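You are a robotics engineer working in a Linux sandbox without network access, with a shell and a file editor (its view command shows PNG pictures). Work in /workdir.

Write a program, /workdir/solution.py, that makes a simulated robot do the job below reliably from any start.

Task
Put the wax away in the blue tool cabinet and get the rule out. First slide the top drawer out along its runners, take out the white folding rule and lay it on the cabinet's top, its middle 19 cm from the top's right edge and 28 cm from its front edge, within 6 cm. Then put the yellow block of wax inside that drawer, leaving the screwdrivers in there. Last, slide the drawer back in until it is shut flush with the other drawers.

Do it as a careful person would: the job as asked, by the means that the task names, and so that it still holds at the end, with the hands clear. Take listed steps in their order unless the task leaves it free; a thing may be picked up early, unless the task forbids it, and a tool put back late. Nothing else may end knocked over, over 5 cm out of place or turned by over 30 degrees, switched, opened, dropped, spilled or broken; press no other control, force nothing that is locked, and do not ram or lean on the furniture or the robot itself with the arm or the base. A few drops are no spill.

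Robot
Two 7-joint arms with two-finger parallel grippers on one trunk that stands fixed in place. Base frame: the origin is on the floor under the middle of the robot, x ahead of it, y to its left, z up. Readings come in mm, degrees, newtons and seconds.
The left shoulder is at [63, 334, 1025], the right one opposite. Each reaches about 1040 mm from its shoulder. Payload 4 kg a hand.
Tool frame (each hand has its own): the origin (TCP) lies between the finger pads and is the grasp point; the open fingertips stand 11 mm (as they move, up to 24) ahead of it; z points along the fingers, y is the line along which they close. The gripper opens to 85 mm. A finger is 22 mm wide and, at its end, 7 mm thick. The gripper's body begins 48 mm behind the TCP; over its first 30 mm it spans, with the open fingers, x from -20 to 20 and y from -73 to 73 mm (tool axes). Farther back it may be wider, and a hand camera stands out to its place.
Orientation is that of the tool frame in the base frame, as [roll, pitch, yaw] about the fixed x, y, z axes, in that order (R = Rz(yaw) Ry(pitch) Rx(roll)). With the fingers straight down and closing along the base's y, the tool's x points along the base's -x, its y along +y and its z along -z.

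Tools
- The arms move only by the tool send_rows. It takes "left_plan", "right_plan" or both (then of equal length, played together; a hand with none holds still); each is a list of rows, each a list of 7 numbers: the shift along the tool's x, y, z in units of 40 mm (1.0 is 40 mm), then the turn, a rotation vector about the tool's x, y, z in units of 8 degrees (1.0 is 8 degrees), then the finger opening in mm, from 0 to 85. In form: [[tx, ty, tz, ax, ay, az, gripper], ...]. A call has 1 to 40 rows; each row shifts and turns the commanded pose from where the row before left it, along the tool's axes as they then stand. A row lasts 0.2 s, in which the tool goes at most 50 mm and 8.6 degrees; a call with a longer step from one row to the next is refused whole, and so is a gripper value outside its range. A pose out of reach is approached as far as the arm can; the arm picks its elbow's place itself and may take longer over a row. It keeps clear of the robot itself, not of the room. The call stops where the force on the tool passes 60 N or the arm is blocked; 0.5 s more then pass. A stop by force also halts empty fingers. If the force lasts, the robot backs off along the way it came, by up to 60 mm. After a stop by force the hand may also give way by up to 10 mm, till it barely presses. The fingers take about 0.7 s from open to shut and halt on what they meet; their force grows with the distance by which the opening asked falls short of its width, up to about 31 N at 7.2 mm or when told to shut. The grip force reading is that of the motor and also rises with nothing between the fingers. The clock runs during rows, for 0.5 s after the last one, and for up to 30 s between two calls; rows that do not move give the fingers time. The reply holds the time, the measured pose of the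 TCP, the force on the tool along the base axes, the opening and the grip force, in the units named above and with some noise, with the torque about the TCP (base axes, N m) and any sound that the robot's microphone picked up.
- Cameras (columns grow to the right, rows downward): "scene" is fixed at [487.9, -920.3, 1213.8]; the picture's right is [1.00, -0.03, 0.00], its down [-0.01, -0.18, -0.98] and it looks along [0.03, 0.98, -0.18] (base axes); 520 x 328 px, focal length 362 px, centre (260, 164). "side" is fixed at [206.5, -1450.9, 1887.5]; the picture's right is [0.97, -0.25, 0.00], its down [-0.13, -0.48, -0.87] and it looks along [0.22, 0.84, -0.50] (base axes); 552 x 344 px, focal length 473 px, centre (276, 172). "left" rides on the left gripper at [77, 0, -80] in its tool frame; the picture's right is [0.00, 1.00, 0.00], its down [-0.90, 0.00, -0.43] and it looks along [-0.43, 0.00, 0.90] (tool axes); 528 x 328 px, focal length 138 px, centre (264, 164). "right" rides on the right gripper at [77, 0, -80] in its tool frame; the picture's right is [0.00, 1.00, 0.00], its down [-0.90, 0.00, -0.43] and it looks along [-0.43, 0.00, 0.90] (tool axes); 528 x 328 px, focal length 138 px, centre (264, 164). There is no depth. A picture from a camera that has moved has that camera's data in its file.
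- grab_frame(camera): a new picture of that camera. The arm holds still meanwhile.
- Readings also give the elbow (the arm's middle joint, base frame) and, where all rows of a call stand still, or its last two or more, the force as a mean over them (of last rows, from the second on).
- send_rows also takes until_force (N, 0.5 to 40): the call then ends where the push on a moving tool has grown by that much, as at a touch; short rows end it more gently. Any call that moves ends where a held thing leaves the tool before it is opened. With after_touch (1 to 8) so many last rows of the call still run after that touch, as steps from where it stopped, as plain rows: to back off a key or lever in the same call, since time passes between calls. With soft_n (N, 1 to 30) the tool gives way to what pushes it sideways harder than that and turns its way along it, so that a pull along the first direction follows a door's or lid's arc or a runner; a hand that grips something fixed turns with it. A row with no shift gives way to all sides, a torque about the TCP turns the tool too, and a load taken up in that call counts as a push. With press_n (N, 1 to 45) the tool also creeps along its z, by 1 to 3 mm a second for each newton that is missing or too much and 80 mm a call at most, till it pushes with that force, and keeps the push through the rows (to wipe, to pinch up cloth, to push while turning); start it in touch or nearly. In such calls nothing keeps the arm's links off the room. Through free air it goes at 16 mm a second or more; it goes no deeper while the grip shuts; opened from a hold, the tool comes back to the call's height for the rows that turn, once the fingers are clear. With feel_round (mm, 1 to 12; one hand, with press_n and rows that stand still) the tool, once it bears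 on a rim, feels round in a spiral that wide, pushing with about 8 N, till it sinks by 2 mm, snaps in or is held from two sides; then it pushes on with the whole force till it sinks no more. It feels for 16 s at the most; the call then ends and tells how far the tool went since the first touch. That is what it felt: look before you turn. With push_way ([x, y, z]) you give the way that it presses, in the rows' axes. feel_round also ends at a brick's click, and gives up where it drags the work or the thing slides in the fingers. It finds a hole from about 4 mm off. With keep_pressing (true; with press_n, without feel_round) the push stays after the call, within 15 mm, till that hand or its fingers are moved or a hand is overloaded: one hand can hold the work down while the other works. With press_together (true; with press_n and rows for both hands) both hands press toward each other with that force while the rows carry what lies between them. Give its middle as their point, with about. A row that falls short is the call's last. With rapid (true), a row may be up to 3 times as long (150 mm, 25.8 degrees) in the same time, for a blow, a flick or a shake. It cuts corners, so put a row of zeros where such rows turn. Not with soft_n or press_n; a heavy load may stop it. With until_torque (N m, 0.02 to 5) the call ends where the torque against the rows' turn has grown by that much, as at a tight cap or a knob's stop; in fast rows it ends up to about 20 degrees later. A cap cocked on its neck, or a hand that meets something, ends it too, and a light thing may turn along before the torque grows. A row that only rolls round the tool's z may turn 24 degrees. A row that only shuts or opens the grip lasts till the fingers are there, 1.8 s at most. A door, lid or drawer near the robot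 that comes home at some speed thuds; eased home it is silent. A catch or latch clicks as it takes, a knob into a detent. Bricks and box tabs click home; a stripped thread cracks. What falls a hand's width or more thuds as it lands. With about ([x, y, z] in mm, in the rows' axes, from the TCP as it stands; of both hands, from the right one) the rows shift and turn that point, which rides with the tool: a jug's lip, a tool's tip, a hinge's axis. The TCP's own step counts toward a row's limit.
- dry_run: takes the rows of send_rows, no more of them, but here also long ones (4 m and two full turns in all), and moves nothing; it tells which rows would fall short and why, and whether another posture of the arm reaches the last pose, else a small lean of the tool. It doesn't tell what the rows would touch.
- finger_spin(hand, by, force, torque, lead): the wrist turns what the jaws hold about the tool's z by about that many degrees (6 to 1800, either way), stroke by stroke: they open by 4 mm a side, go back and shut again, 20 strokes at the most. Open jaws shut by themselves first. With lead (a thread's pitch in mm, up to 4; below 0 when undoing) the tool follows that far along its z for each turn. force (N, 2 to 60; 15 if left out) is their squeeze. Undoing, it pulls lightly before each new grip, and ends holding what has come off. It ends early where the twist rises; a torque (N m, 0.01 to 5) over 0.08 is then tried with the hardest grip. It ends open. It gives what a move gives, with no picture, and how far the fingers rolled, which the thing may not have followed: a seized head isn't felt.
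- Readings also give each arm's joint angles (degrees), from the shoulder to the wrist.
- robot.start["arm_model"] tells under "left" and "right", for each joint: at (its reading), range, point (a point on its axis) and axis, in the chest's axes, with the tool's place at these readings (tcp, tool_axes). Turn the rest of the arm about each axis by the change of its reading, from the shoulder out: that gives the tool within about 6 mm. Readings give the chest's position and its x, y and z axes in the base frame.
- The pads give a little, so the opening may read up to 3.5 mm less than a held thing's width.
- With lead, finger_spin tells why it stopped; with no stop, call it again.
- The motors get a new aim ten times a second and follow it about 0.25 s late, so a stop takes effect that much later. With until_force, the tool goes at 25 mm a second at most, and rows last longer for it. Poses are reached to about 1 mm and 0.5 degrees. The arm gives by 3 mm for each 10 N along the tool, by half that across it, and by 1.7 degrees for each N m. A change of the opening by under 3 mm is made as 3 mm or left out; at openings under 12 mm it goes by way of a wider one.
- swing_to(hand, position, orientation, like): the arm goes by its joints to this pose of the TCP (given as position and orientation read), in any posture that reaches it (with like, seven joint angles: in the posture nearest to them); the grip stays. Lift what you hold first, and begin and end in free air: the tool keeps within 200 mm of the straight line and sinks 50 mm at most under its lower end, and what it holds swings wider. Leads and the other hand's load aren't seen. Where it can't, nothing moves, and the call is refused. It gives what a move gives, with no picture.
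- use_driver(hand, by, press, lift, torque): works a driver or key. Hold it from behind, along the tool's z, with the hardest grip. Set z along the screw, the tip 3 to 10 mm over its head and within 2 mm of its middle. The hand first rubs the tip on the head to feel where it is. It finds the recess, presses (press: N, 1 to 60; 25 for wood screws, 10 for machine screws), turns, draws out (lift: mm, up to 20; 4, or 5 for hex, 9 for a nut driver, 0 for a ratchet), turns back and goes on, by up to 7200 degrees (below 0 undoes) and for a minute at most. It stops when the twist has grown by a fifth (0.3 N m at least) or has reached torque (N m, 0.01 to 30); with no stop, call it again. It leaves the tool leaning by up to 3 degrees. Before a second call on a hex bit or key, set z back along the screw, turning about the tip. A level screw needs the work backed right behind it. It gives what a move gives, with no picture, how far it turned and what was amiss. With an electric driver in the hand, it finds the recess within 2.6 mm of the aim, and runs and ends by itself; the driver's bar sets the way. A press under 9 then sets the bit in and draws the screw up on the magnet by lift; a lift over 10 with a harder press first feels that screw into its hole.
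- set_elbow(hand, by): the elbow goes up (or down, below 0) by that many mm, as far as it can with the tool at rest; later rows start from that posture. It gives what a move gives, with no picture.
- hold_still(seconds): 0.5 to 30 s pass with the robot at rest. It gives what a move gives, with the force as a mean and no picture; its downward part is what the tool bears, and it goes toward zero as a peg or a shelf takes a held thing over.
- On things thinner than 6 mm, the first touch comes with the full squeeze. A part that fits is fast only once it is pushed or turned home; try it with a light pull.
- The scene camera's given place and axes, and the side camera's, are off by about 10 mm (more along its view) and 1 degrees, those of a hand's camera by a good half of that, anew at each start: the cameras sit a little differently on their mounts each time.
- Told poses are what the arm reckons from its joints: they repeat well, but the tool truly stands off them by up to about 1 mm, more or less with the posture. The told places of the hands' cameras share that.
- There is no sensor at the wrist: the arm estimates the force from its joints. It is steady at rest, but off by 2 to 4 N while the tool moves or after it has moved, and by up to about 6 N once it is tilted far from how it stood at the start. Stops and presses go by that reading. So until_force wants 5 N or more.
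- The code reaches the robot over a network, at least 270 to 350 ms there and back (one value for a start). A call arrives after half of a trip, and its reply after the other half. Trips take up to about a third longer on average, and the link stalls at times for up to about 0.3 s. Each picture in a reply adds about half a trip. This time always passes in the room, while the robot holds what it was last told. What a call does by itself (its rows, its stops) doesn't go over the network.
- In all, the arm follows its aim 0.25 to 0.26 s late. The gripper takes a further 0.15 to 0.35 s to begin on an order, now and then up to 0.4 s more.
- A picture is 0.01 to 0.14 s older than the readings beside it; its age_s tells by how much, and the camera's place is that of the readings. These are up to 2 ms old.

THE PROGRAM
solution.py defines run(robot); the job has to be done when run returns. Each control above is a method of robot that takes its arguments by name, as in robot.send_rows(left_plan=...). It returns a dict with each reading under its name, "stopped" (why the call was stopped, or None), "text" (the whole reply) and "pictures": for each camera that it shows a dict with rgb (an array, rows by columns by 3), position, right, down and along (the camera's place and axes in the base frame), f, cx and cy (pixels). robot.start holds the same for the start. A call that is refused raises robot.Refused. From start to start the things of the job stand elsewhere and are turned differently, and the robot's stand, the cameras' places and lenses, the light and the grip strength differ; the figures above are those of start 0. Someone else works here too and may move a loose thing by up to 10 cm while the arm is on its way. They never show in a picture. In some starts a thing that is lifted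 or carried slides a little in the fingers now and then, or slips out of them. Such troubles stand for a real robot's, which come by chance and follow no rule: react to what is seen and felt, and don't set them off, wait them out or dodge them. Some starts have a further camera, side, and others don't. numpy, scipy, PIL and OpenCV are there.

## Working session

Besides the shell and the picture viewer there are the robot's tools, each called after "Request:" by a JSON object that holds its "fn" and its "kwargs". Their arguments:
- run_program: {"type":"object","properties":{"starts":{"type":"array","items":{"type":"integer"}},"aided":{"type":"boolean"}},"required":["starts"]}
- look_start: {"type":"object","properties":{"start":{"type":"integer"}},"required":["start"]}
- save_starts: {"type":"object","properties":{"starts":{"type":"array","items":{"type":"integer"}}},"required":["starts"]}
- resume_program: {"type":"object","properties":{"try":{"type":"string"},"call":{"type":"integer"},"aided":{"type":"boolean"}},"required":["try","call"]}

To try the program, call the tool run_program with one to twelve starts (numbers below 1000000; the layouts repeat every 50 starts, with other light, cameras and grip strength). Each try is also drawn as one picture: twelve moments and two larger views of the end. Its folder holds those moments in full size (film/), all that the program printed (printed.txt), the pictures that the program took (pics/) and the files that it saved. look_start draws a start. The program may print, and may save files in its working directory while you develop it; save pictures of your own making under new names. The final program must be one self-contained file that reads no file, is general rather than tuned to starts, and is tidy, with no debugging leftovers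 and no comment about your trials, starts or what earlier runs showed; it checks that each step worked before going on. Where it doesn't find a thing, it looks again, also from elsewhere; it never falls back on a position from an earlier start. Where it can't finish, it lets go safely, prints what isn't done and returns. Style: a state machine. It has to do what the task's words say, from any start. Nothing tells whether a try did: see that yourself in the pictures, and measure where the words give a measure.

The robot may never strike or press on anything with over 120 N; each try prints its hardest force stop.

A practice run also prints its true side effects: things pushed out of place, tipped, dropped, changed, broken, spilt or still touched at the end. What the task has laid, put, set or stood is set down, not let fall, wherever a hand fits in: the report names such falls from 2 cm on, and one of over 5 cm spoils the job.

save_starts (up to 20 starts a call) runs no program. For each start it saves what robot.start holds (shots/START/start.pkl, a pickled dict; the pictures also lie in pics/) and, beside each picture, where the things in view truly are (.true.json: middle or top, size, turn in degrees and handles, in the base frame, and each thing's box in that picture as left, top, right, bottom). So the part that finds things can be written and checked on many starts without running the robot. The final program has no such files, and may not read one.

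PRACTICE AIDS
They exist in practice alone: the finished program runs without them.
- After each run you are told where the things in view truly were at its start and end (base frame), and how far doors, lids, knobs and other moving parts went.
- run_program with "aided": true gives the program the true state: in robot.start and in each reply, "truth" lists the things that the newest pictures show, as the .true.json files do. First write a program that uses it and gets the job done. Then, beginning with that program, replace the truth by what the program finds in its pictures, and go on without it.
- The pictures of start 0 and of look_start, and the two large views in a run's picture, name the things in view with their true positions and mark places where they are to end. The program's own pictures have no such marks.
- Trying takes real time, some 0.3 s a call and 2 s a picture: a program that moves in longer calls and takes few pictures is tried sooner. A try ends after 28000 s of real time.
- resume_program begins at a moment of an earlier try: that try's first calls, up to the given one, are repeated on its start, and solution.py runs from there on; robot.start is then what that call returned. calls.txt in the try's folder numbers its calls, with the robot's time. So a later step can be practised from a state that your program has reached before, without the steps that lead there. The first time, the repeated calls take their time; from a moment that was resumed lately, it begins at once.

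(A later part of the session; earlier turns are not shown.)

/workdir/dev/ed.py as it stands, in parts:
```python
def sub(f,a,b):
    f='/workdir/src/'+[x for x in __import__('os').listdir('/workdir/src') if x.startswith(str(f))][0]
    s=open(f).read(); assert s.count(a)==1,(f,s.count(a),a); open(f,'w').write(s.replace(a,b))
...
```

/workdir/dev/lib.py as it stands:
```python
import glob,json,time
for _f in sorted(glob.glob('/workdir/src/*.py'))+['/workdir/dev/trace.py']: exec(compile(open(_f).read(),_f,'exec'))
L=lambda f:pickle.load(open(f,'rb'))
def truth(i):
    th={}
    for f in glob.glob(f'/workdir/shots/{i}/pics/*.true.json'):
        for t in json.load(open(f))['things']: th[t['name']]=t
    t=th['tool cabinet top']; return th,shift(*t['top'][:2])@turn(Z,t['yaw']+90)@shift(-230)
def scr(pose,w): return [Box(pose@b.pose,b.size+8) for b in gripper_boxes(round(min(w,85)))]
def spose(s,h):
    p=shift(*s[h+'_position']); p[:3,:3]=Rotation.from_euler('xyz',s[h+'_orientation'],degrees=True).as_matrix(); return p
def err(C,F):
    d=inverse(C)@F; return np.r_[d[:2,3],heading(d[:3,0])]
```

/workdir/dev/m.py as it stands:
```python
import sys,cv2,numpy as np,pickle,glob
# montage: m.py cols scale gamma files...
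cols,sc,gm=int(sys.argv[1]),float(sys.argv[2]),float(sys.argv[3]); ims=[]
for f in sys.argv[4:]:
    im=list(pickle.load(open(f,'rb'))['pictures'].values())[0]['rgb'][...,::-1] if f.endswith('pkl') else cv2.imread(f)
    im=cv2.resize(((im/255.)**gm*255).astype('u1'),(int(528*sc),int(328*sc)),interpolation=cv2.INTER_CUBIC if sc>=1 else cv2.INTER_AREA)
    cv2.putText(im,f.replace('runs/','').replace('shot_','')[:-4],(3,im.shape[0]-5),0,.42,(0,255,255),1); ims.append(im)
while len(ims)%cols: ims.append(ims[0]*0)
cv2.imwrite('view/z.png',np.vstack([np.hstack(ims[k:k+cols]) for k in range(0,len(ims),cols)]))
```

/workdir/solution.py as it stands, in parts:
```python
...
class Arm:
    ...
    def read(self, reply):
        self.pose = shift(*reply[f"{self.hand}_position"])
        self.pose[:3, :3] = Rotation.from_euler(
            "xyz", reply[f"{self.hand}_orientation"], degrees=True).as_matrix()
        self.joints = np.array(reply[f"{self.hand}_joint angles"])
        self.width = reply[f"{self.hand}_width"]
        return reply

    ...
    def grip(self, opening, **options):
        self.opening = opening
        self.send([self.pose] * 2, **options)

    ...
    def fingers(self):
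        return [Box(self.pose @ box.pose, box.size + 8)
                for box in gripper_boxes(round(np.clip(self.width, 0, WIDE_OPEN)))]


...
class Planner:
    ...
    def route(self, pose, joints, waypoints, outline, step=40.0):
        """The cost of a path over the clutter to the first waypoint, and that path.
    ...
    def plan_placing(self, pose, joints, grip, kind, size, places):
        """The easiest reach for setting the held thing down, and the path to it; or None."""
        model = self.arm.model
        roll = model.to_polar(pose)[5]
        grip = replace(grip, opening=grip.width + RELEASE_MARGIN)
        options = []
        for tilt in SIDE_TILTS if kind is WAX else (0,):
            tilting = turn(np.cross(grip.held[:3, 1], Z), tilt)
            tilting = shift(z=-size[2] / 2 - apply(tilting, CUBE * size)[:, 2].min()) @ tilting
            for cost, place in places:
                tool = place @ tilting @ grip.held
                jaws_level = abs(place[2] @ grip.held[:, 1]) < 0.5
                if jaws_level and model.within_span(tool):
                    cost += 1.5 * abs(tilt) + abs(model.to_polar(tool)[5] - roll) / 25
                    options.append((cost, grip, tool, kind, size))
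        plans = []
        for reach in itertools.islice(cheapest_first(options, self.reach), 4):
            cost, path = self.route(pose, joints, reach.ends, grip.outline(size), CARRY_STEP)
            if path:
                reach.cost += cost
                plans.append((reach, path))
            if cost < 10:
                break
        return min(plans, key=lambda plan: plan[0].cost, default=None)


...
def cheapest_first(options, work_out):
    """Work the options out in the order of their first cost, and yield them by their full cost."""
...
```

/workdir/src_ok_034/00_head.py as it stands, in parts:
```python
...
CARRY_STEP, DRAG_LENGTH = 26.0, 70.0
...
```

```bash
cd /workdir && md5sum solution.py final_v3.py && diff -r src src_ok_034 && echo "src same"; python - <<'E'
import glob,re,numpy as np
out=[]
for f in sorted(glob.glob('runs/0[123]*/printed.txt')):
    L=open(f).read().split('\n')
    for i,l in enumerate(L):
        if 'touch_down<set_down' in l and 'force on the tool changed' in l and 'ease<set_down' in L[i-1]:
            z=float(l.split()[3].split(',')[2]); z0=float(L[i-1].split()[3].split(',')[2]); w=float(l.split(' w ')[1].split()[0])
            out.append((round(z-(z0-36)), 'rule' if z>940 else 'wax', w, f.split('/')[1]))
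for k in('rule','wax'):
    v=sorted([o for o in out if o[1]==k],reverse=True); print(k,len(v),[o[0] for o in v][:30]); print(v[:6])
E
grep -n "def route" -A22 src/*.py | head -5; grep -n "self.route\|planner.route\|CARRY_STEP" src/*.py; cat dev/ed.py; sed -n 1,60p dev/t11.py
```

```text
db27ca173071c9e45ec550d35907cf66  solution.py
db27ca173071c9e45ec550d35907cf66  final_v3.py
src same
rule 34 [25, 25, 4, 4, 4, 4, 2, 2, 2, 2, 2, 2, 2, 1, 1, 1, 1, 1, 1, 1, 1, 1, 1, 1, 1, 1, 1, 1, 0, 0]
[(25, 'rule', 16.8, '033_start143'), (25, 'rule', 16.8, '033_start143'), (4, 'rule', 34.6, '024_start503'), (4, 'rule', 16.9, '033_start145'), (4, 'rule', 16.8, '031_start622'), (4, 'rule', 16.8, '024_start501')]
wax 38 [14, 14, 4, 4, 2, 2, 2, 1, 1, 1, 1, 1, 1, 1, 1, 1, 1, 1, 1, 1, 0, 0, 0, 0, 0, 0, 0, 0, 0, 0]
[(14, 'wax', 60.1, '024_start501'), (14, 'wax', 32.1, '031_start89'), (4, 'wax', 33.6, '031_start554'), (4, 'wax', 31.9, '031_start627'), (2, 'wax', 60.0, '031_start137'), (2, 'wax', 32.0, '033_start145')]
src/40_plan.py:271:    def route(self, pose, joints, waypoints, outline, step=40.0):
src/40_plan.py-272-        """The cost of a path over the clutter to the first waypoint, and that path.
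src/40_plan.py-273-
src/40_plan.py-274-        The path is None if the arm can't follow it and go on through the further waypoints.
src/40_plan.py-275-        """
src/00_head.py:49:CARRY_STEP, DRAG_LENGTH = 26.0, 70.0
src/40_plan.py:308:            cost, path = self.route(pose, joints, reach.ends, grip.outline(size), CARRY_STEP)
src/50_job.py:294:        _, path = self.planner.route(arm.pose, arm.joints, waypoints, hand_outline(opening))
src/50_job.py:297:            _, path = self.planner.route(arm.pose, arm.joints, waypoints, hand_outline(opening))
def sub(f,a,b):
    f='/workdir/src/'+[x for x in __import__('os').listdir('/workdir/src') if x.startswith(str(f))][0]
    s=open(f).read(); assert s.count(a)==1,(f,s.count(a),a); open(f,'w').write(s.replace(a,b))
def between(f,a,b,new):
    f='/workdir/src/'+[x for x in __import__('os').listdir('/workdir/src') if x.startswith(str(f))][0]
    s=open(f).read(); i=s.index(a); j=s.index(b,i) if b else len(s); open(f,'w').write(s[:i]+new+s[j:])
exec(open('dev/lib.py').read())
import types
trace=lambda *a:None
def setup(i):
    s=L(f'shots/{i}/start.pkl'); th,C=truth(i); rob=types.SimpleNamespace(start=s)
    arms=[Arm(rob,h) for h in HANDS]; cab=Cabinet(C)
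    cab.set_opening(cab.widest_opening([a.model.shoulder for a in arms]))
    return th,C,cab,[Planner(cab,*arms),Planner(cab,*arms[::-1])]
def plan(cab,pl,kind):
    t0=time.time(); thing=cab.things[kind]; places=cab.places(kind,thing)
    r=plan_taking(pl,kind,thing,places,[]); p=None
    if r: p=r.planner.plan_placing(r.way[-1],r.planner.arm.model.posture(r.way[-1]),r.grip,kind,thing.size,places)[0]
    return r,p,f"{desc(r)} -> {desc(p)} {time.time()-t0:.1f}s"
if __name__=='__main__':
  rng=np.random.default_rng(int(sys.argv[1]))
  for i in map(int,sys.argv[2:]):
    th,C,cab,pl=setup(i)
    w=th['beeswax block']; cab.things[WAX]=Thing(shift(*w['centre'])@turn(Z,w['yaw']),np.array(WAX.sizes[0]),cab.mat,1)
    while 1:
        u,v,y=rng.uniform(105,150),rng.uniform(-220,-20),rng.uniform(0,180)
        t=Thing(C@shift(u-cab.opening,v,816)@turn(Z,y),np.array(RULE.sizes[0]),cab.tray,1)
        if cab.tray.area.distance(t.corners()).max()<0: break
    cab.things[RULE]=t
    r,p,txt=plan(cab,pl,RULE)
    if p: cab.things[RULE]=Thing(p.way[0]@inverse(p.grip.held),t.size,cab.mat,1)
    else: del cab.things[RULE]
    print(i,cab.opening,f'({u:.0f},{v:.0f},{y:.0f})',txt,'|',plan(cab,pl,WAX)[2],flush=True)
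```

```bash
cd /workdir && grep -c SAG src/00_head.py; python - <<'E'
exec(open('dev/ed.py').read())
if 'SAG' not in open('src/00_head.py').read():
    sub('00', "CARRY_STEP, DRAG_LENGTH = 26.0, 70.0", "CARRY_STEP, SAG, DRAG_LENGTH = 26.0, 21.0, 70.0")
    sub('40', """        plans = []
        for reach in itertools.islice(cheapest_first(options, self.reach), 4):
            cost, path = self.route(pose, joints, reach.ends, grip.outline(size), CARRY_STEP)
""", """        # On the way the thing may slide down a little in the fingers.
        plans, outline = [], grip.outline(size + 2 * SAG * Z)
        for reach in itertools.islice(cheapest_first(options, self.reach), 4):
            cost, path = self.route(pose, joints, reach.ends, outline, CARRY_STEP)
""")
E
diff -r src_ok_034 src; ./build.sh && timeout 500 python dev/t11.py 1 0 2 4 4 4 6 13 22 27; ./build.sh final; md5sum solution.py; awk 'length>104' solution.py | wc -l; grep -c -i "DEV\|truth" solution.py
```

```text
0
diff -r src_ok_034/00_head.py src/00_head.py
49c49
< CARRY_STEP, DRAG_LENGTH = 26.0, 70.0
---
> CARRY_STEP, SAG, DRAG_LENGTH = 26.0, 21.0, 70.0
diff -r src_ok_034/40_plan.py src/40_plan.py
306c306,307
<         plans = []
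---
>         # On the way the thing may slide down a little in the fingers.
>         plans, outline = [], grip.outline(size + 2 * SAG * Z)
308c309
<             cost, path = self.route(pose, joints, reach.ends, grip.outline(size), CARRY_STEP)
---
>             cost, path = self.route(pose, joints, reach.ends, outline, CARRY_STEP)
1713 solution.py
0 315.0 (148,-158,76) l c8/g3 o61 r463 l(-22,-20) roll-48 aside0 -> l c4/g3 o30 r797 l(-1,-30) roll-2 aside0 1.7s | l c1/g1 o76 r541 l(-10,-2) roll-76 aside0 -> l c0/g1 o45 r434 l(-9,-3) roll-71 aside0 0.8s
2 315.0 (142,-138,99) r c10/g3 o61 r422 l(22,-21) roll46 aside0 -> r c2/g3 o30 r775 l(3,-30) roll5 aside0 0.6s | l c3/g3 o76 r675 l(-28,-11) roll-69 aside0 -> l c2/g3 o45 r396 l(-26,-14) roll-61 aside0 0.5s
4 161.0 (106,-69,97) r c125/g30 o45 r314 l(-0,-0) roll55 aside-20 -> r c0/g30 o30 r528 l(-0,-0) roll54 aside0 18.3s | r c0/g0 o76 r437 l(0,-0) roll122 aside0 -> r c73/g0 o45 r366 l(-0,-0) roll55 aside-24 62.8s
4 161.0 (120,-62,55) r c114/g44 o37 r327 l(-21,2) roll-5 aside-58 -> r c0/g44 o30 r528 l(-0,0) roll-6 aside0 10.2s | r c0/g0 o76 r437 l(0,-0) roll122 aside0 -> r c73/g0 o45 r366 l(-0,-0) roll55 aside-24 59.9s
4 161.0 (148,-75,97) r c198/g58 o37 r334 l(-35,9) roll37 aside-39 -> r c2/g58 o30 r529 l(-30,4) roll83 aside0 9.4s | r c0/g0 o76 r437 l(0,-0) roll122 aside0 -> r c73/g0 o45 r366 l(-0,-0) roll55 aside-24 56.2s
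6 315.0 (107,-114,83) l c18/g3 o61 r404 l(-19,-23) roll-40 aside1 -> l c7/g3 o30 r798 l(-9,-29) roll-17 aside0 1.4s | r c0/g0 o76 r577 l(0,0) roll-151 aside0 -> r c0/g0 o45 r435 l(0,0) roll-139 aside0 0.5s
13 315.0 (128,-118,136) r c3/g3 o61 r394 l(30,-3) roll84 aside6 -> r c6/g3 o30 r757 l(19,-23) roll39 aside0 0.6s | l c8/g4 o76 r721 l(-36,-17) roll-65 aside0 -> l c0/g4 o45 r433 l(-38,-13) roll-72 aside0 0.4s
22 315.0 (112,-56,123) r c4/g4 o61 r531 l(38,-13) roll71 aside3 -> r c17/g4 o30 r865 l(5,-40) roll8 aside0 0.8s | l c2/g1 o76 r675 l(5,-9) roll27 aside0 -> l c1/g1 o45 r473 l(8,-6) roll51 aside0 0.5s
27 315.0 (140,-182,144) r c16/g2 o61 r228 l(-19,5) roll-104 aside4 -> r c3/g2 o30 r591 l(-13,-16) roll-39 aside0 0.6s | r c2/g2 o76 r699 l(13,-15) roll39 aside0 -> r c3/g2 o45 r315 l(20,3) roll98 aside0 0.5s
1657 solution.py
783922a59be6edc7820e20abe7ae37db  solution.py
0
0
```

Request:
{"fn": "run_program", "kwargs": {"starts": [2054,3004,3045,3031,3001,3007,3011,3019,3026,3035,3042,3049]}}

```text
start 2054: the program ran to its end; ended at 344 s after 89 calls; force stops 0; side effects: none; picture: runs/041_start2054/film.png
truly, at the start (base frame, mm): top tool cabinet drawer middle [537.0, -324.0, 841.0], slid to 0.0 (shut 0.0, open 375.0); tool cabinet top top [614.0, -402.0, 960.0], turned -135.0 degrees; beeswax block middle [497.0, -313.0, 971.0], turned 124.0 degrees; safety goggles middle [761.0, -228.0, 997.0], turned -120.0 degrees
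truly, at the end (base frame, mm): top tool cabinet drawer middle [537.0, -324.0, 841.0], slid to -0.0 (shut 0.0, open 375.0); folding rule middle [539.0, -552.0, 977.0], turned -120.0 degrees; tool cabinet top top [614.0, -402.0, 960.0], turned -135.0 degrees; beeswax block middle [520.0, -319.0, 810.0], turned 75.0 degrees
truly, parts that move: top tool cabinet drawer slides from 0 (shut) to 375 (open) mm: 0 at the start, 0 to 162.7 on the way, -0 at the end; second tool cabinet drawer slides from 0 (shut) to 375 (open) mm: 0 at the start, 0 to 0 on the way, 0 at the end; third tool cabinet drawer slides from 0 (shut) to 375 (open) mm: 0 at the start, 0 to 0 on the way, 0 at the end
The job is done.

start 3004: the program ran to its end; ended at 341 s after 87 calls; force stops 0; side effects: none; picture: runs/041_start3004/film.png
truly, at the start (base frame, mm): top tool cabinet drawer middle [537.0, -324.0, 841.0], slid to 0.0 (shut 0.0, open 375.0); tool cabinet top top [614.0, -402.0, 960.0], turned -135.0 degrees; beeswax block middle [497.0, -313.0, 971.0], turned 124.0 degrees; safety goggles middle [761.0, -228.0, 997.0], turned -120.0 degrees; glue bottle middle [267.0, -904.0, 987.0], turned -135.0 degrees
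truly, at the end (base frame, mm): top tool cabinet drawer middle [537.0, -324.0, 841.0], slid to -0.0 (shut 0.0, open 375.0); folding rule middle [542.0, -548.0, 977.0], turned -120.0 degrees; tool cabinet top top [614.0, -402.0, 960.0], turned -135.0 degrees; beeswax block middle [519.0, -322.0, 810.0], turned 75.0 degrees
truly, parts that move: top tool cabinet drawer slides from 0 (shut) to 375 (open) mm: 0 at the start, 0 to 161.7 on the way, -0 at the end; second tool cabinet drawer slides from 0 (shut) to 375 (open) mm: 0 at the start, 0 to 0 on the way, 0 at the end; third tool cabinet drawer slides from 0 (shut) to 375 (open) mm: 0 at the start, 0 to 0 on the way, 0 at the end
The job is done.

start 3045: the program ran to its end; ended at 504 s after 129 calls; force stops 0; side effects: none; picture: runs/041_start3045/film.png
truly, at the start (base frame, mm): top tool cabinet drawer middle [537.0, -324.0, 841.0], slid to 0.0 (shut 0.0, open 375.0); tool cabinet top top [614.0, -402.0, 960.0], turned -135.0 degrees; beeswax block middle [402.0, -347.0, 971.0], turned -80.0 degrees; safety goggles middle [625.0, -271.0, 997.0], turned -120.0 degrees
truly, at the end (base frame, mm): top tool cabinet drawer middle [537.0, -324.0, 841.0], slid to -0.0 (shut 0.0, open 375.0); folding rule middle [540.0, -546.0, 977.0], turned 45.0 degrees; tool cabinet top top [614.0, -402.0, 960.0], turned -135.0 degrees; beeswax block middle [518.0, -321.0, 810.0], turned 15.0 degrees; safety goggles middle [625.0, -271.0, 997.0], turned -120.0 degrees
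truly, parts that move: top tool cabinet drawer slides from 0 (shut) to 375 (open) mm: 0 at the start, 0 to 158.5 on the way, -0 at the end; second tool cabinet drawer slides from 0 (shut) to 375 (open) mm: 0 at the start, 0 to 0 on the way, 0 at the end; third tool cabinet drawer slides from 0 (shut) to 375 (open) mm: 0 at the start, 0 to 0 on the way, 0 at the end
SET_DOWN: stopped in row 18 (right hand): the held thing left the tool; the commanded pose is now the measured one
PICK_UP: there is no room at the wax
The job is done.

start 3031: the program ran to its end; ended at 333 s after 102 calls; force stops 0; side effects: none; picture: runs/041_start3031/film.png
truly, at the start (base frame, mm): top tool cabinet drawer middle [609.0, 150.0, 841.0], slid to 0.0 (shut 0.0, open 375.0); tool cabinet top top [718.0, 150.0, 960.0], turned -90.0 degrees; beeswax block middle [600.0, -114.0, 971.0], turned -176.0 degrees; safety goggles middle [647.0, 250.0, 997.0], turned -75.0 degrees
truly, at the end (base frame, mm): top tool cabinet drawer middle [609.0, 150.0, 841.0], slid to -0.0 (shut 0.0, open 375.0); folding rule middle [767.0, -3.0, 977.0], turned 15.0 degrees; tool cabinet top top [718.0, 150.0, 960.0], turned -90.0 degrees; beeswax block middle [659.0, -44.0, 810.0], turned -165.0 degrees; safety goggles middle [647.0, 250.0, 997.0], turned -75.0 degrees
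truly, parts that move: top tool cabinet drawer slides from 0 (shut) to 375 (open) mm: 0 at the start, 0 to 314.9 on the way, -0 at the end; second tool cabinet drawer slides from 0 (shut) to 375 (open) mm: 0 at the start, 0 to 0 on the way, 0 at the end; third tool cabinet drawer slides from 0 (shut) to 375 (open) mm: 0 at the start, 0 to 0 on the way, 0 at the end
SET_DOWN: stopped in row 12 (right hand): the held thing left the tool; the commanded pose is now the measured one
The job is done.

start 3001: the program ran to its end; ended at 276 s after 83 calls; force stops 0; side effects: none; picture: runs/041_start3001/film.png
truly, at the start (base frame, mm): top tool cabinet drawer middle [609.0, 100.0, 841.0], slid to 0.0 (shut 0.0, open 375.0); tool cabinet top top [718.0, 100.0, 960.0], turned -90.0 degrees; beeswax block middle [524.0, 28.0, 971.0], turned -63.0 degrees; safety goggles middle [597.0, 200.0, 997.0], turned -75.0 degrees
truly, at the end (base frame, mm): top tool cabinet drawer middle [609.0, 100.0, 841.0], slid to -0.0 (shut 0.0, open 375.0); folding rule middle [769.0, -50.0, 977.0], turned 60.0 degrees; tool cabinet top top [718.0, 100.0, 960.0], turned -90.0 degrees; beeswax block middle [658.0, -3.0, 810.0], turned -74.0 degrees; safety goggles middle [597.0, 200.0, 997.0], turned -75.0 degrees
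truly, parts that move: top tool cabinet drawer slides from 0 (shut) to 375 (open) mm: 0 at the start, 0 to 312.8 on the way, -0 at the end; second tool cabinet drawer slides from 0 (shut) to 375 (open) mm: 0 at the start, 0 to 0 on the way, 0 at the end; third tool cabinet drawer slides from 0 (shut) to 375 (open) mm: 0 at the start, 0 to 0 on the way, 0 at the end
The job is done.

start 3007: the program ran to its end; ended at 298 s after 94 calls; force stops 0; side effects: none; picture: runs/041_start3007/film.png
truly, at the start (base frame, mm): top tool cabinet drawer middle [659.0, 100.0, 841.0], slid to 0.0 (shut 0.0, open 375.0); tool cabinet top top [768.0, 100.0, 960.0], turned -90.0 degrees; beeswax block middle [601.0, -100.0, 971.0], turned 28.0 degrees; safety goggles middle [648.0, 200.0, 997.0], turned -75.0 degrees
truly, at the end (base frame, mm): top tool cabinet drawer middle [659.0, 100.0, 841.0], slid to -0.0 (shut 0.0, open 375.0); folding rule middle [820.0, -53.0, 977.0], turned 150.0 degrees; tool cabinet top top [768.0, 100.0, 960.0], turned -90.0 degrees; beeswax block middle [710.0, -3.0, 810.0], turned 45.0 degrees; safety goggles middle [648.0, 200.0, 997.0], turned -75.0 degrees
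truly, parts that move: top tool cabinet drawer slides from 0 (shut) to 375 (open) mm: 0 at the start, 0 to 316 on the way, -0 at the end; second tool cabinet drawer slides from 0 (shut) to 375 (open) mm: 0 at the start, 0 to 0 on the way, 0 at the end; third tool cabinet drawer slides from 0 (shut) to 375 (open) mm: 0 at the start, 0 to 0 on the way, 0 at the end
The job is done.

start 3011: the program ran to its end; ended at 331 s after 103 calls; force stops 0; side effects: none; picture: runs/041_start3011/film.png
truly, at the start (base frame, mm): top tool cabinet drawer middle [609.0, 200.0, 841.0], slid to 0.0 (shut 0.0, open 375.0); tool cabinet top top [718.0, 200.0, 960.0], turned -90.0 degrees; beeswax block middle [609.0, 125.0, 971.0], turned -86.0 degrees; safety goggles middle [602.0, 300.0, 997.0], turned -75.0 degrees
truly, at the end (base frame, mm): top tool cabinet drawer middle [609.0, 200.0, 841.0], slid to -0.0 (shut 0.0, open 375.0); folding rule middle [792.0, 47.0, 968.0], turned 120.0 degrees; tool cabinet top top [718.0, 200.0, 960.0], turned -90.0 degrees; beeswax block middle [661.0, 97.0, 810.0], turned -105.0 degrees; safety goggles middle [602.0, 300.0, 997.0], turned -75.0 degrees
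truly, parts that move: top tool cabinet drawer slides from 0 (shut) to 375 (open) mm: 0 at the start, 0 to 315.7 on the way, -0 at the end
SET_DOWN: stopped in row 21 (left hand): the held thing left the tool; the commanded pose is now the measured one
The job is done.

start 3019: the program ran to its end; ended at 446 s after 136 calls; force stops 0; side effects: none; picture: runs/041_start3019/film.png
truly, at the start (base frame, mm): top tool cabinet drawer middle [659.0, 150.0, 841.0], slid to 0.0 (shut 0.0, open 375.0); tool cabinet top top [768.0, 150.0, 960.0], turned -90.0 degrees; beeswax block middle [624.0, 22.0, 971.0], turned -135.0 degrees; safety goggles middle [692.0, 250.0, 997.0], turned -75.0 degrees
truly, at the end (base frame, mm): top tool cabinet drawer middle [659.0, 150.0, 841.0], slid to -0.0 (shut 0.0, open 375.0); folding rule middle [821.0, -3.0, 968.0], turned -45.0 degrees; tool cabinet top top [768.0, 150.0, 960.0], turned -90.0 degrees; beeswax block middle [708.0, 48.0, 810.0], turned -105.0 degrees; safety goggles middle [692.0, 250.0, 997.0], turned -75.0 degrees
truly, parts that move: top tool cabinet drawer slides from 0 (shut) to 375 (open) mm: 0 at the start, 0 to 314 on the way, -0 at the end; second tool cabinet drawer slides from 0 (shut) to 375 (open) mm: 0 at the start, 0 to 0 on the way, 0 at the end; third tool cabinet drawer slides from 0 (shut) to 375 (open) mm: 0 at the start, 0 to 0 on the way, 0 at the end
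PICK_UP: stopped in row 34 (right hand): the held thing left the tool; the commanded pose is now the measured one
PICK_UP: stopped in row 10 (left hand): the held thing left the tool; the commanded pose is now the measured one
PICK_UP: stopped in row 17 (left hand): the held thing left the tool; the commanded pose is now the measured one
PICK_UP: the rule lies elsewhere now
The job is done.

start 3026: the program ran to its end; ended at 436 s after 131 calls; force stops 0; side effects: none; picture: runs/041_start3026/film.png
truly, at the start (base frame, mm): top tool cabinet drawer middle [609.0, 150.0, 841.0], slid to 0.0 (shut 0.0, open 375.0); tool cabinet top top [718.0, 150.0, 960.0], turned -90.0 degrees; beeswax block middle [804.0, 185.0, 971.0], turned -48.0 degrees; safety goggles middle [699.0, 384.0, 997.0], turned -75.0 degrees
truly, at the end (base frame, mm): top tool cabinet drawer middle [609.0, 150.0, 841.0], slid to -0.0 (shut 0.0, open 375.0); folding rule middle [771.0, -4.0, 977.0], turned 135.0 degrees; tool cabinet top top [718.0, 150.0, 960.0], turned -90.0 degrees; beeswax block middle [653.0, -34.0, 810.0], turned -150.0 degrees; safety goggles middle [699.0, 384.0, 997.0], turned -75.0 degrees
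truly, parts that move: top tool cabinet drawer slides from 0 (shut) to 375 (open) mm: 0 at the start, 0 to 312.1 on the way, -0 at the end; second tool cabinet drawer slides from 0 (shut) to 375 (open) mm: 0 at the start, 0 to 0 on the way, 0 at the end; third tool cabinet drawer slides from 0 (shut) to 375 (open) mm: 0 at the start, 0 to 0 on the way, 0 at the end
SET_DOWN: the wax has slipped out
SET_DOWN: stopped in row 27 (left hand): the held thing left the tool; the commanded pose is now the measured one
SET_DOWN: stopped in row 1 (left hand): the held thing left the tool; the commanded pose is now the measured one
The job is done.

start 3035: the program ran to its end; ended at 397 s after 118 calls; force stops 0; side effects: none; picture: runs/041_start3035/film.png
truly, at the start (base frame, mm): top tool cabinet drawer middle [609.0, 150.0, 841.0], slid to 0.0 (shut 0.0, open 375.0); tool cabinet top top [718.0, 150.0, 960.0], turned -90.0 degrees; beeswax block middle [599.0, 29.0, 971.0], turned 153.0 degrees; safety goggles middle [599.0, 250.0, 997.0], turned -75.0 degrees
truly, at the end (base frame, mm): top tool cabinet drawer middle [609.0, 150.0, 841.0], slid to -0.0 (shut 0.0, open 375.0); folding rule middle [768.0, -4.0, 977.0], turned -60.0 degrees; tool cabinet top top [718.0, 150.0, 960.0], turned -90.0 degrees; beeswax block middle [659.0, 47.0, 810.0], turned 150.0 degrees; safety goggles middle [599.0, 250.0, 997.0], turned -75.0 degrees
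truly, parts that move: top tool cabinet drawer slides from 0 (shut) to 375 (open) mm: 0 at the start, 0 to 314.7 on the way, -0 at the end; second tool cabinet drawer slides from 0 (shut) to 375 (open) mm: 0 at the start, 0 to 0 on the way, 0 at the end; third tool cabinet drawer slides from 0 (shut) to 375 (open) mm: 0 at the start, 0 to 0 on the way, 0 at the end
SET_DOWN: the wax has slipped out
SET_DOWN: stopped in row 4 (right hand): the held thing left the tool; the commanded pose is now the measured one
The job is done.

start 3042: the program ran to its end; ended at 292 s after 90 calls; force stops 0; side effects: none; picture: runs/041_start3042/film.png
truly, at the start (base frame, mm): top tool cabinet drawer middle [609.0, 100.0, 841.0], slid to 0.0 (shut 0.0, open 375.0); tool cabinet top top [718.0, 100.0, 960.0], turned -90.0 degrees; beeswax block middle [596.0, -12.0, 971.0], turned 73.0 degrees; safety goggles middle [635.0, 200.0, 997.0], turned -75.0 degrees
truly, at the end (base frame, mm): top tool cabinet drawer middle [609.0, 100.0, 841.0], slid to -0.0 (shut 0.0, open 375.0); folding rule middle [768.0, -50.0, 977.0], turned -60.0 degrees; tool cabinet top top [718.0, 100.0, 960.0], turned -90.0 degrees; beeswax block middle [658.0, -2.0, 810.0], turned 90.0 degrees; safety goggles middle [635.0, 200.0, 997.0], turned -75.0 degrees
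truly, parts that move: top tool cabinet drawer slides from 0 (shut) to 375 (open) mm: 0 at the start, 0 to 315.9 on the way, -0 at the end; second tool cabinet drawer slides from 0 (shut) to 375 (open) mm: 0 at the start, 0 to 0 on the way, 0 at the end; third tool cabinet drawer slides from 0 (shut) to 375 (open) mm: 0 at the start, 0 to 0 on the way, 0 at the end
The job is done.

start 3049: the program ran to its end; ended at 330 s after 100 calls; force stops 0; side effects: none; picture: runs/041_start3049/film.png
truly, at the start (base frame, mm): top tool cabinet drawer middle [709.0, 150.0, 841.0], slid to 0.0 (shut 0.0, open 375.0); tool cabinet top top [818.0, 150.0, 960.0], turned -90.0 degrees; beeswax block middle [713.0, -108.0, 971.0], turned 128.0 degrees; safety goggles middle [733.0, 250.0, 997.0], turned -75.0 degrees
truly, at the end (base frame, mm): top tool cabinet drawer middle [709.0, 150.0, 841.0], slid to -0.0 (shut 0.0, open 375.0); folding rule middle [871.0, 1.0, 977.0], turned -165.0 degrees; tool cabinet top top [818.0, 150.0, 960.0], turned -90.0 degrees; beeswax block middle [761.0, 51.0, 810.0], turned 135.0 degrees
truly, parts that move: top tool cabinet drawer slides from 0 (shut) to 375 (open) mm: 0 at the start, 0 to 315.9 on the way, -0 at the end; second tool cabinet drawer slides from 0 (shut) to 375 (open) mm: 0 at the start, 0 to 0 on the way, 0 at the end; third tool cabinet drawer slides from 0 (shut) to 375 (open) mm: 0 at the start, 0 to 0 on the way, 0 at the end
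SET_DOWN: stopped in row 10 (left hand): the held thing left the tool; the commanded pose is now the measured one
The job is done.
```

```bash
cd /workdir && cp solution.py final_v4.py && rm -rf src_ok_041 && cp -r src src_ok_041 && md5sum solution.py runs/041_start3049/solution.py
fs=""; for s in 3031 3011 3019 3026 3035 3049; do d=runs/041_start$s/film; fs="$fs $(ls $d/*.png | sed -n 7,12p)"; done; python dev/m.py 6 0.62 0.7 $fs; cp view/z.png view/slips041.png
fs=""; for s in 2054 3004 3045 3001 3007 3042; do d=runs/041_start$s; fs="$fs $(ls $d/pics/*.png | tail -3 | head -2) $(ls $d/film/11_*)"; done; python dev/m.py 6 0.62 0.7 $fs; cp view/z.png view/ends041.png
python - <<'E'
import numpy as np
R={2054:(614,-402,-135,539,-552),3004:(614,-402,-135,542,-548),3045:(614,-402,-135,540,-546),3031:(718,150,-90,767,-3),3001:(718,100,-90,769,-50),3007:(768,100,-90,820,-53),3011:(718,200,-90,792,47),3019:(768,150,-90,821,-3),3026:(718,150,-90,771,-4),3035:(718,150,-90,768,-4),3042:(718,100,-90,768,-50),3049:(818,150,-90,871,1)}
for s,(x,y,t,rx,ry) in R.items():
    a=np.radians(t+90); i=np.array([np.cos(a),np.sin(a)]); r=np.array([np.sin(a),-np.cos(a)])
    print(s, round(np.linalg.norm(np.array([x,y])+50*i+150*r-(rx,ry)),1), end='; ')
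E
echo; grep -c "left the tool\|slipped out" runs/041*/printed.txt
```

```text
783922a59be6edc7820e20abe7ae37db  solution.py
783922a59be6edc7820e20abe7ae37db  runs/041_start3049/solution.py
2054 9.6; 3004 4.8; 3045 4.2; 3031 3.2; 3001 1.0; 3007 3.6; 3011 24.2; 3019 4.2; 3026 5.0; 3035 4.0; 3042 0.0; 3049 3.2; 
runs/041_start2054/printed.txt:0
runs/041_start3001/printed.txt:0
runs/041_start3004/printed.txt:0
runs/041_start3007/printed.txt:0
runs/041_start3011/printed.txt:1
runs/041_start3019/printed.txt:3
runs/041_start3026/printed.txt:3
runs/041_start3031/printed.txt:1
runs/041_start3035/printed.txt:2
runs/041_start3042/printed.txt:0
runs/041_start3045/printed.txt:1
runs/041_start3049/printed.txt:1
```

View /workdir/view/slips041.png

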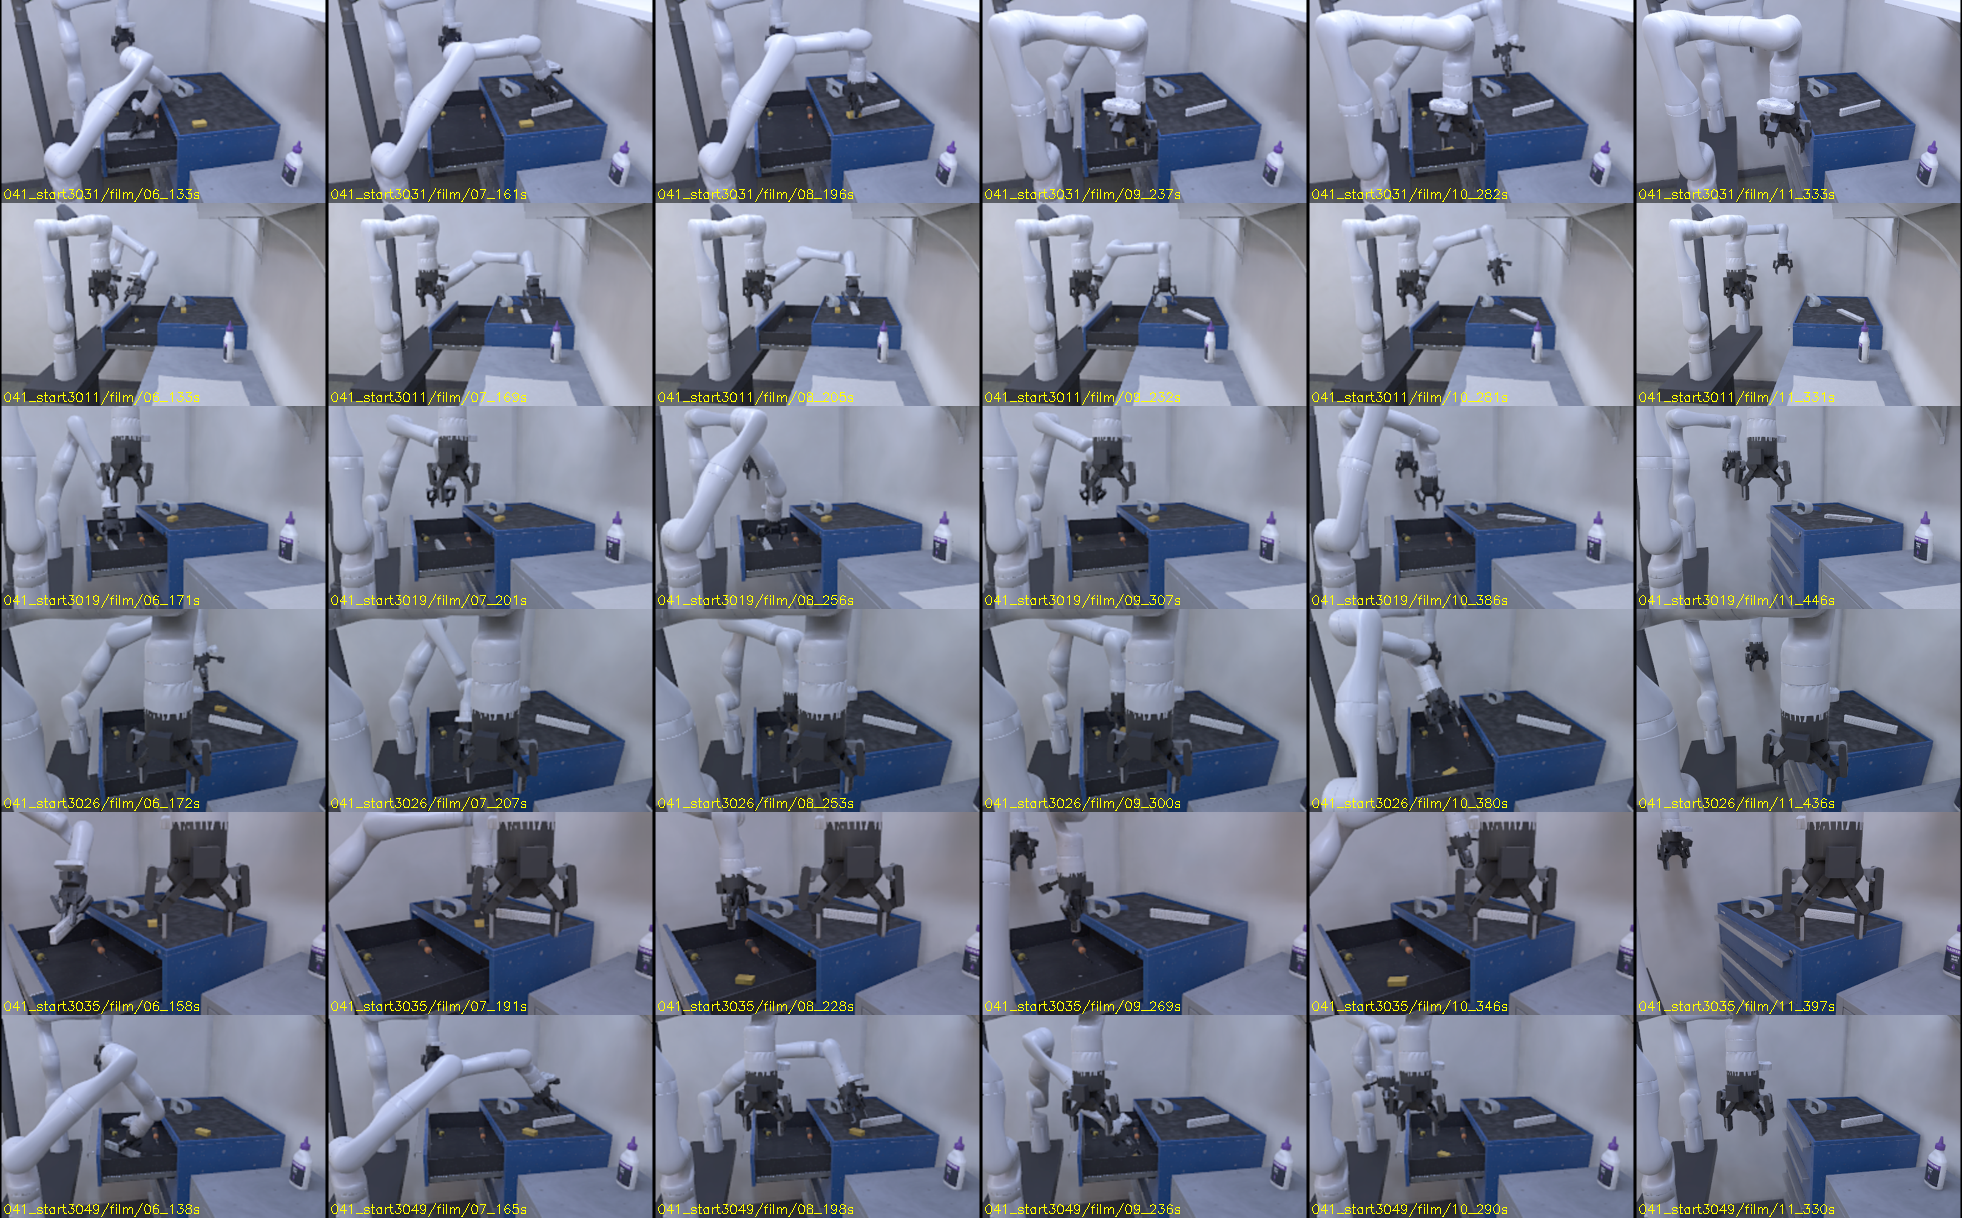

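View /workdir/view/ends041.png

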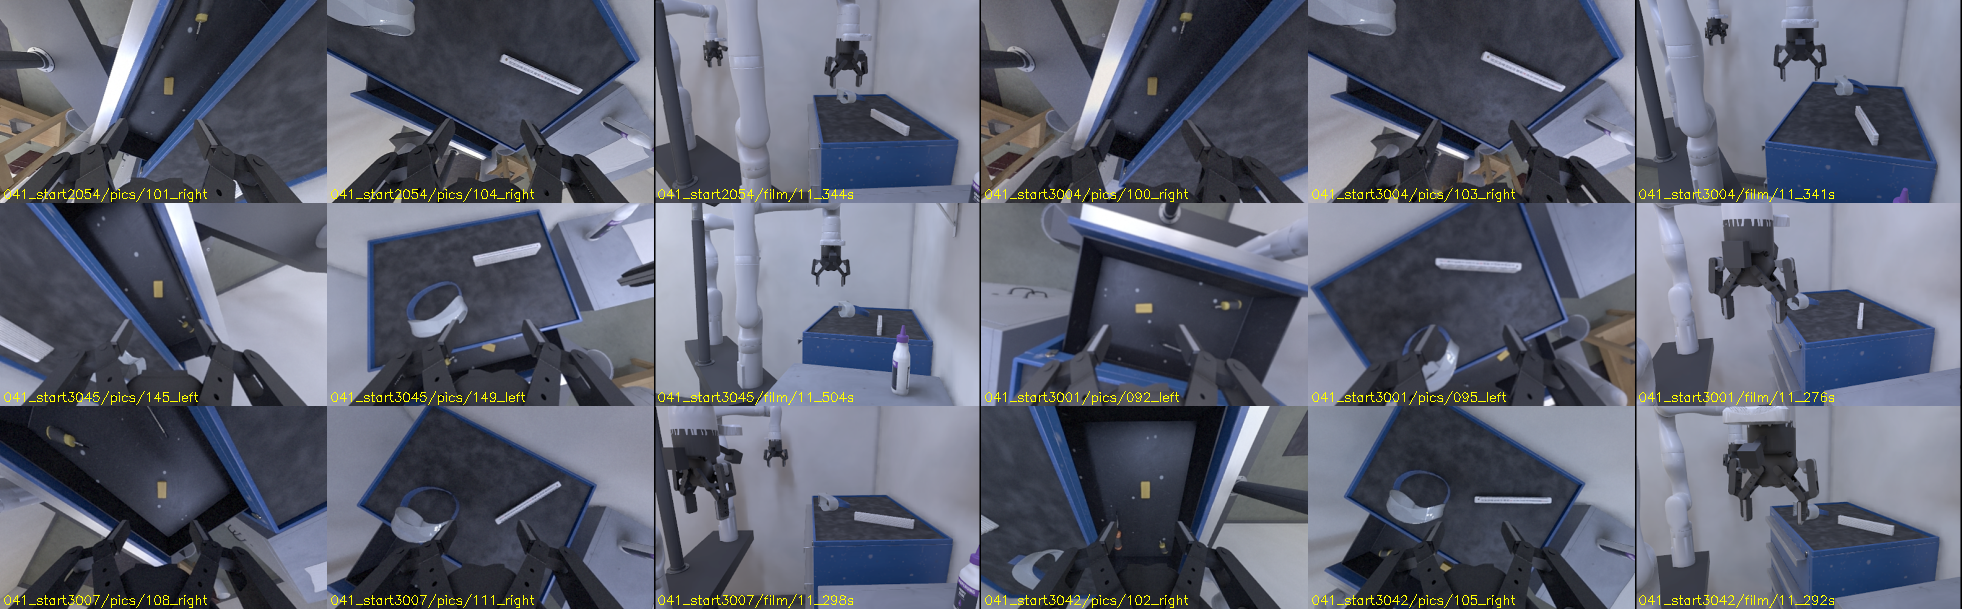

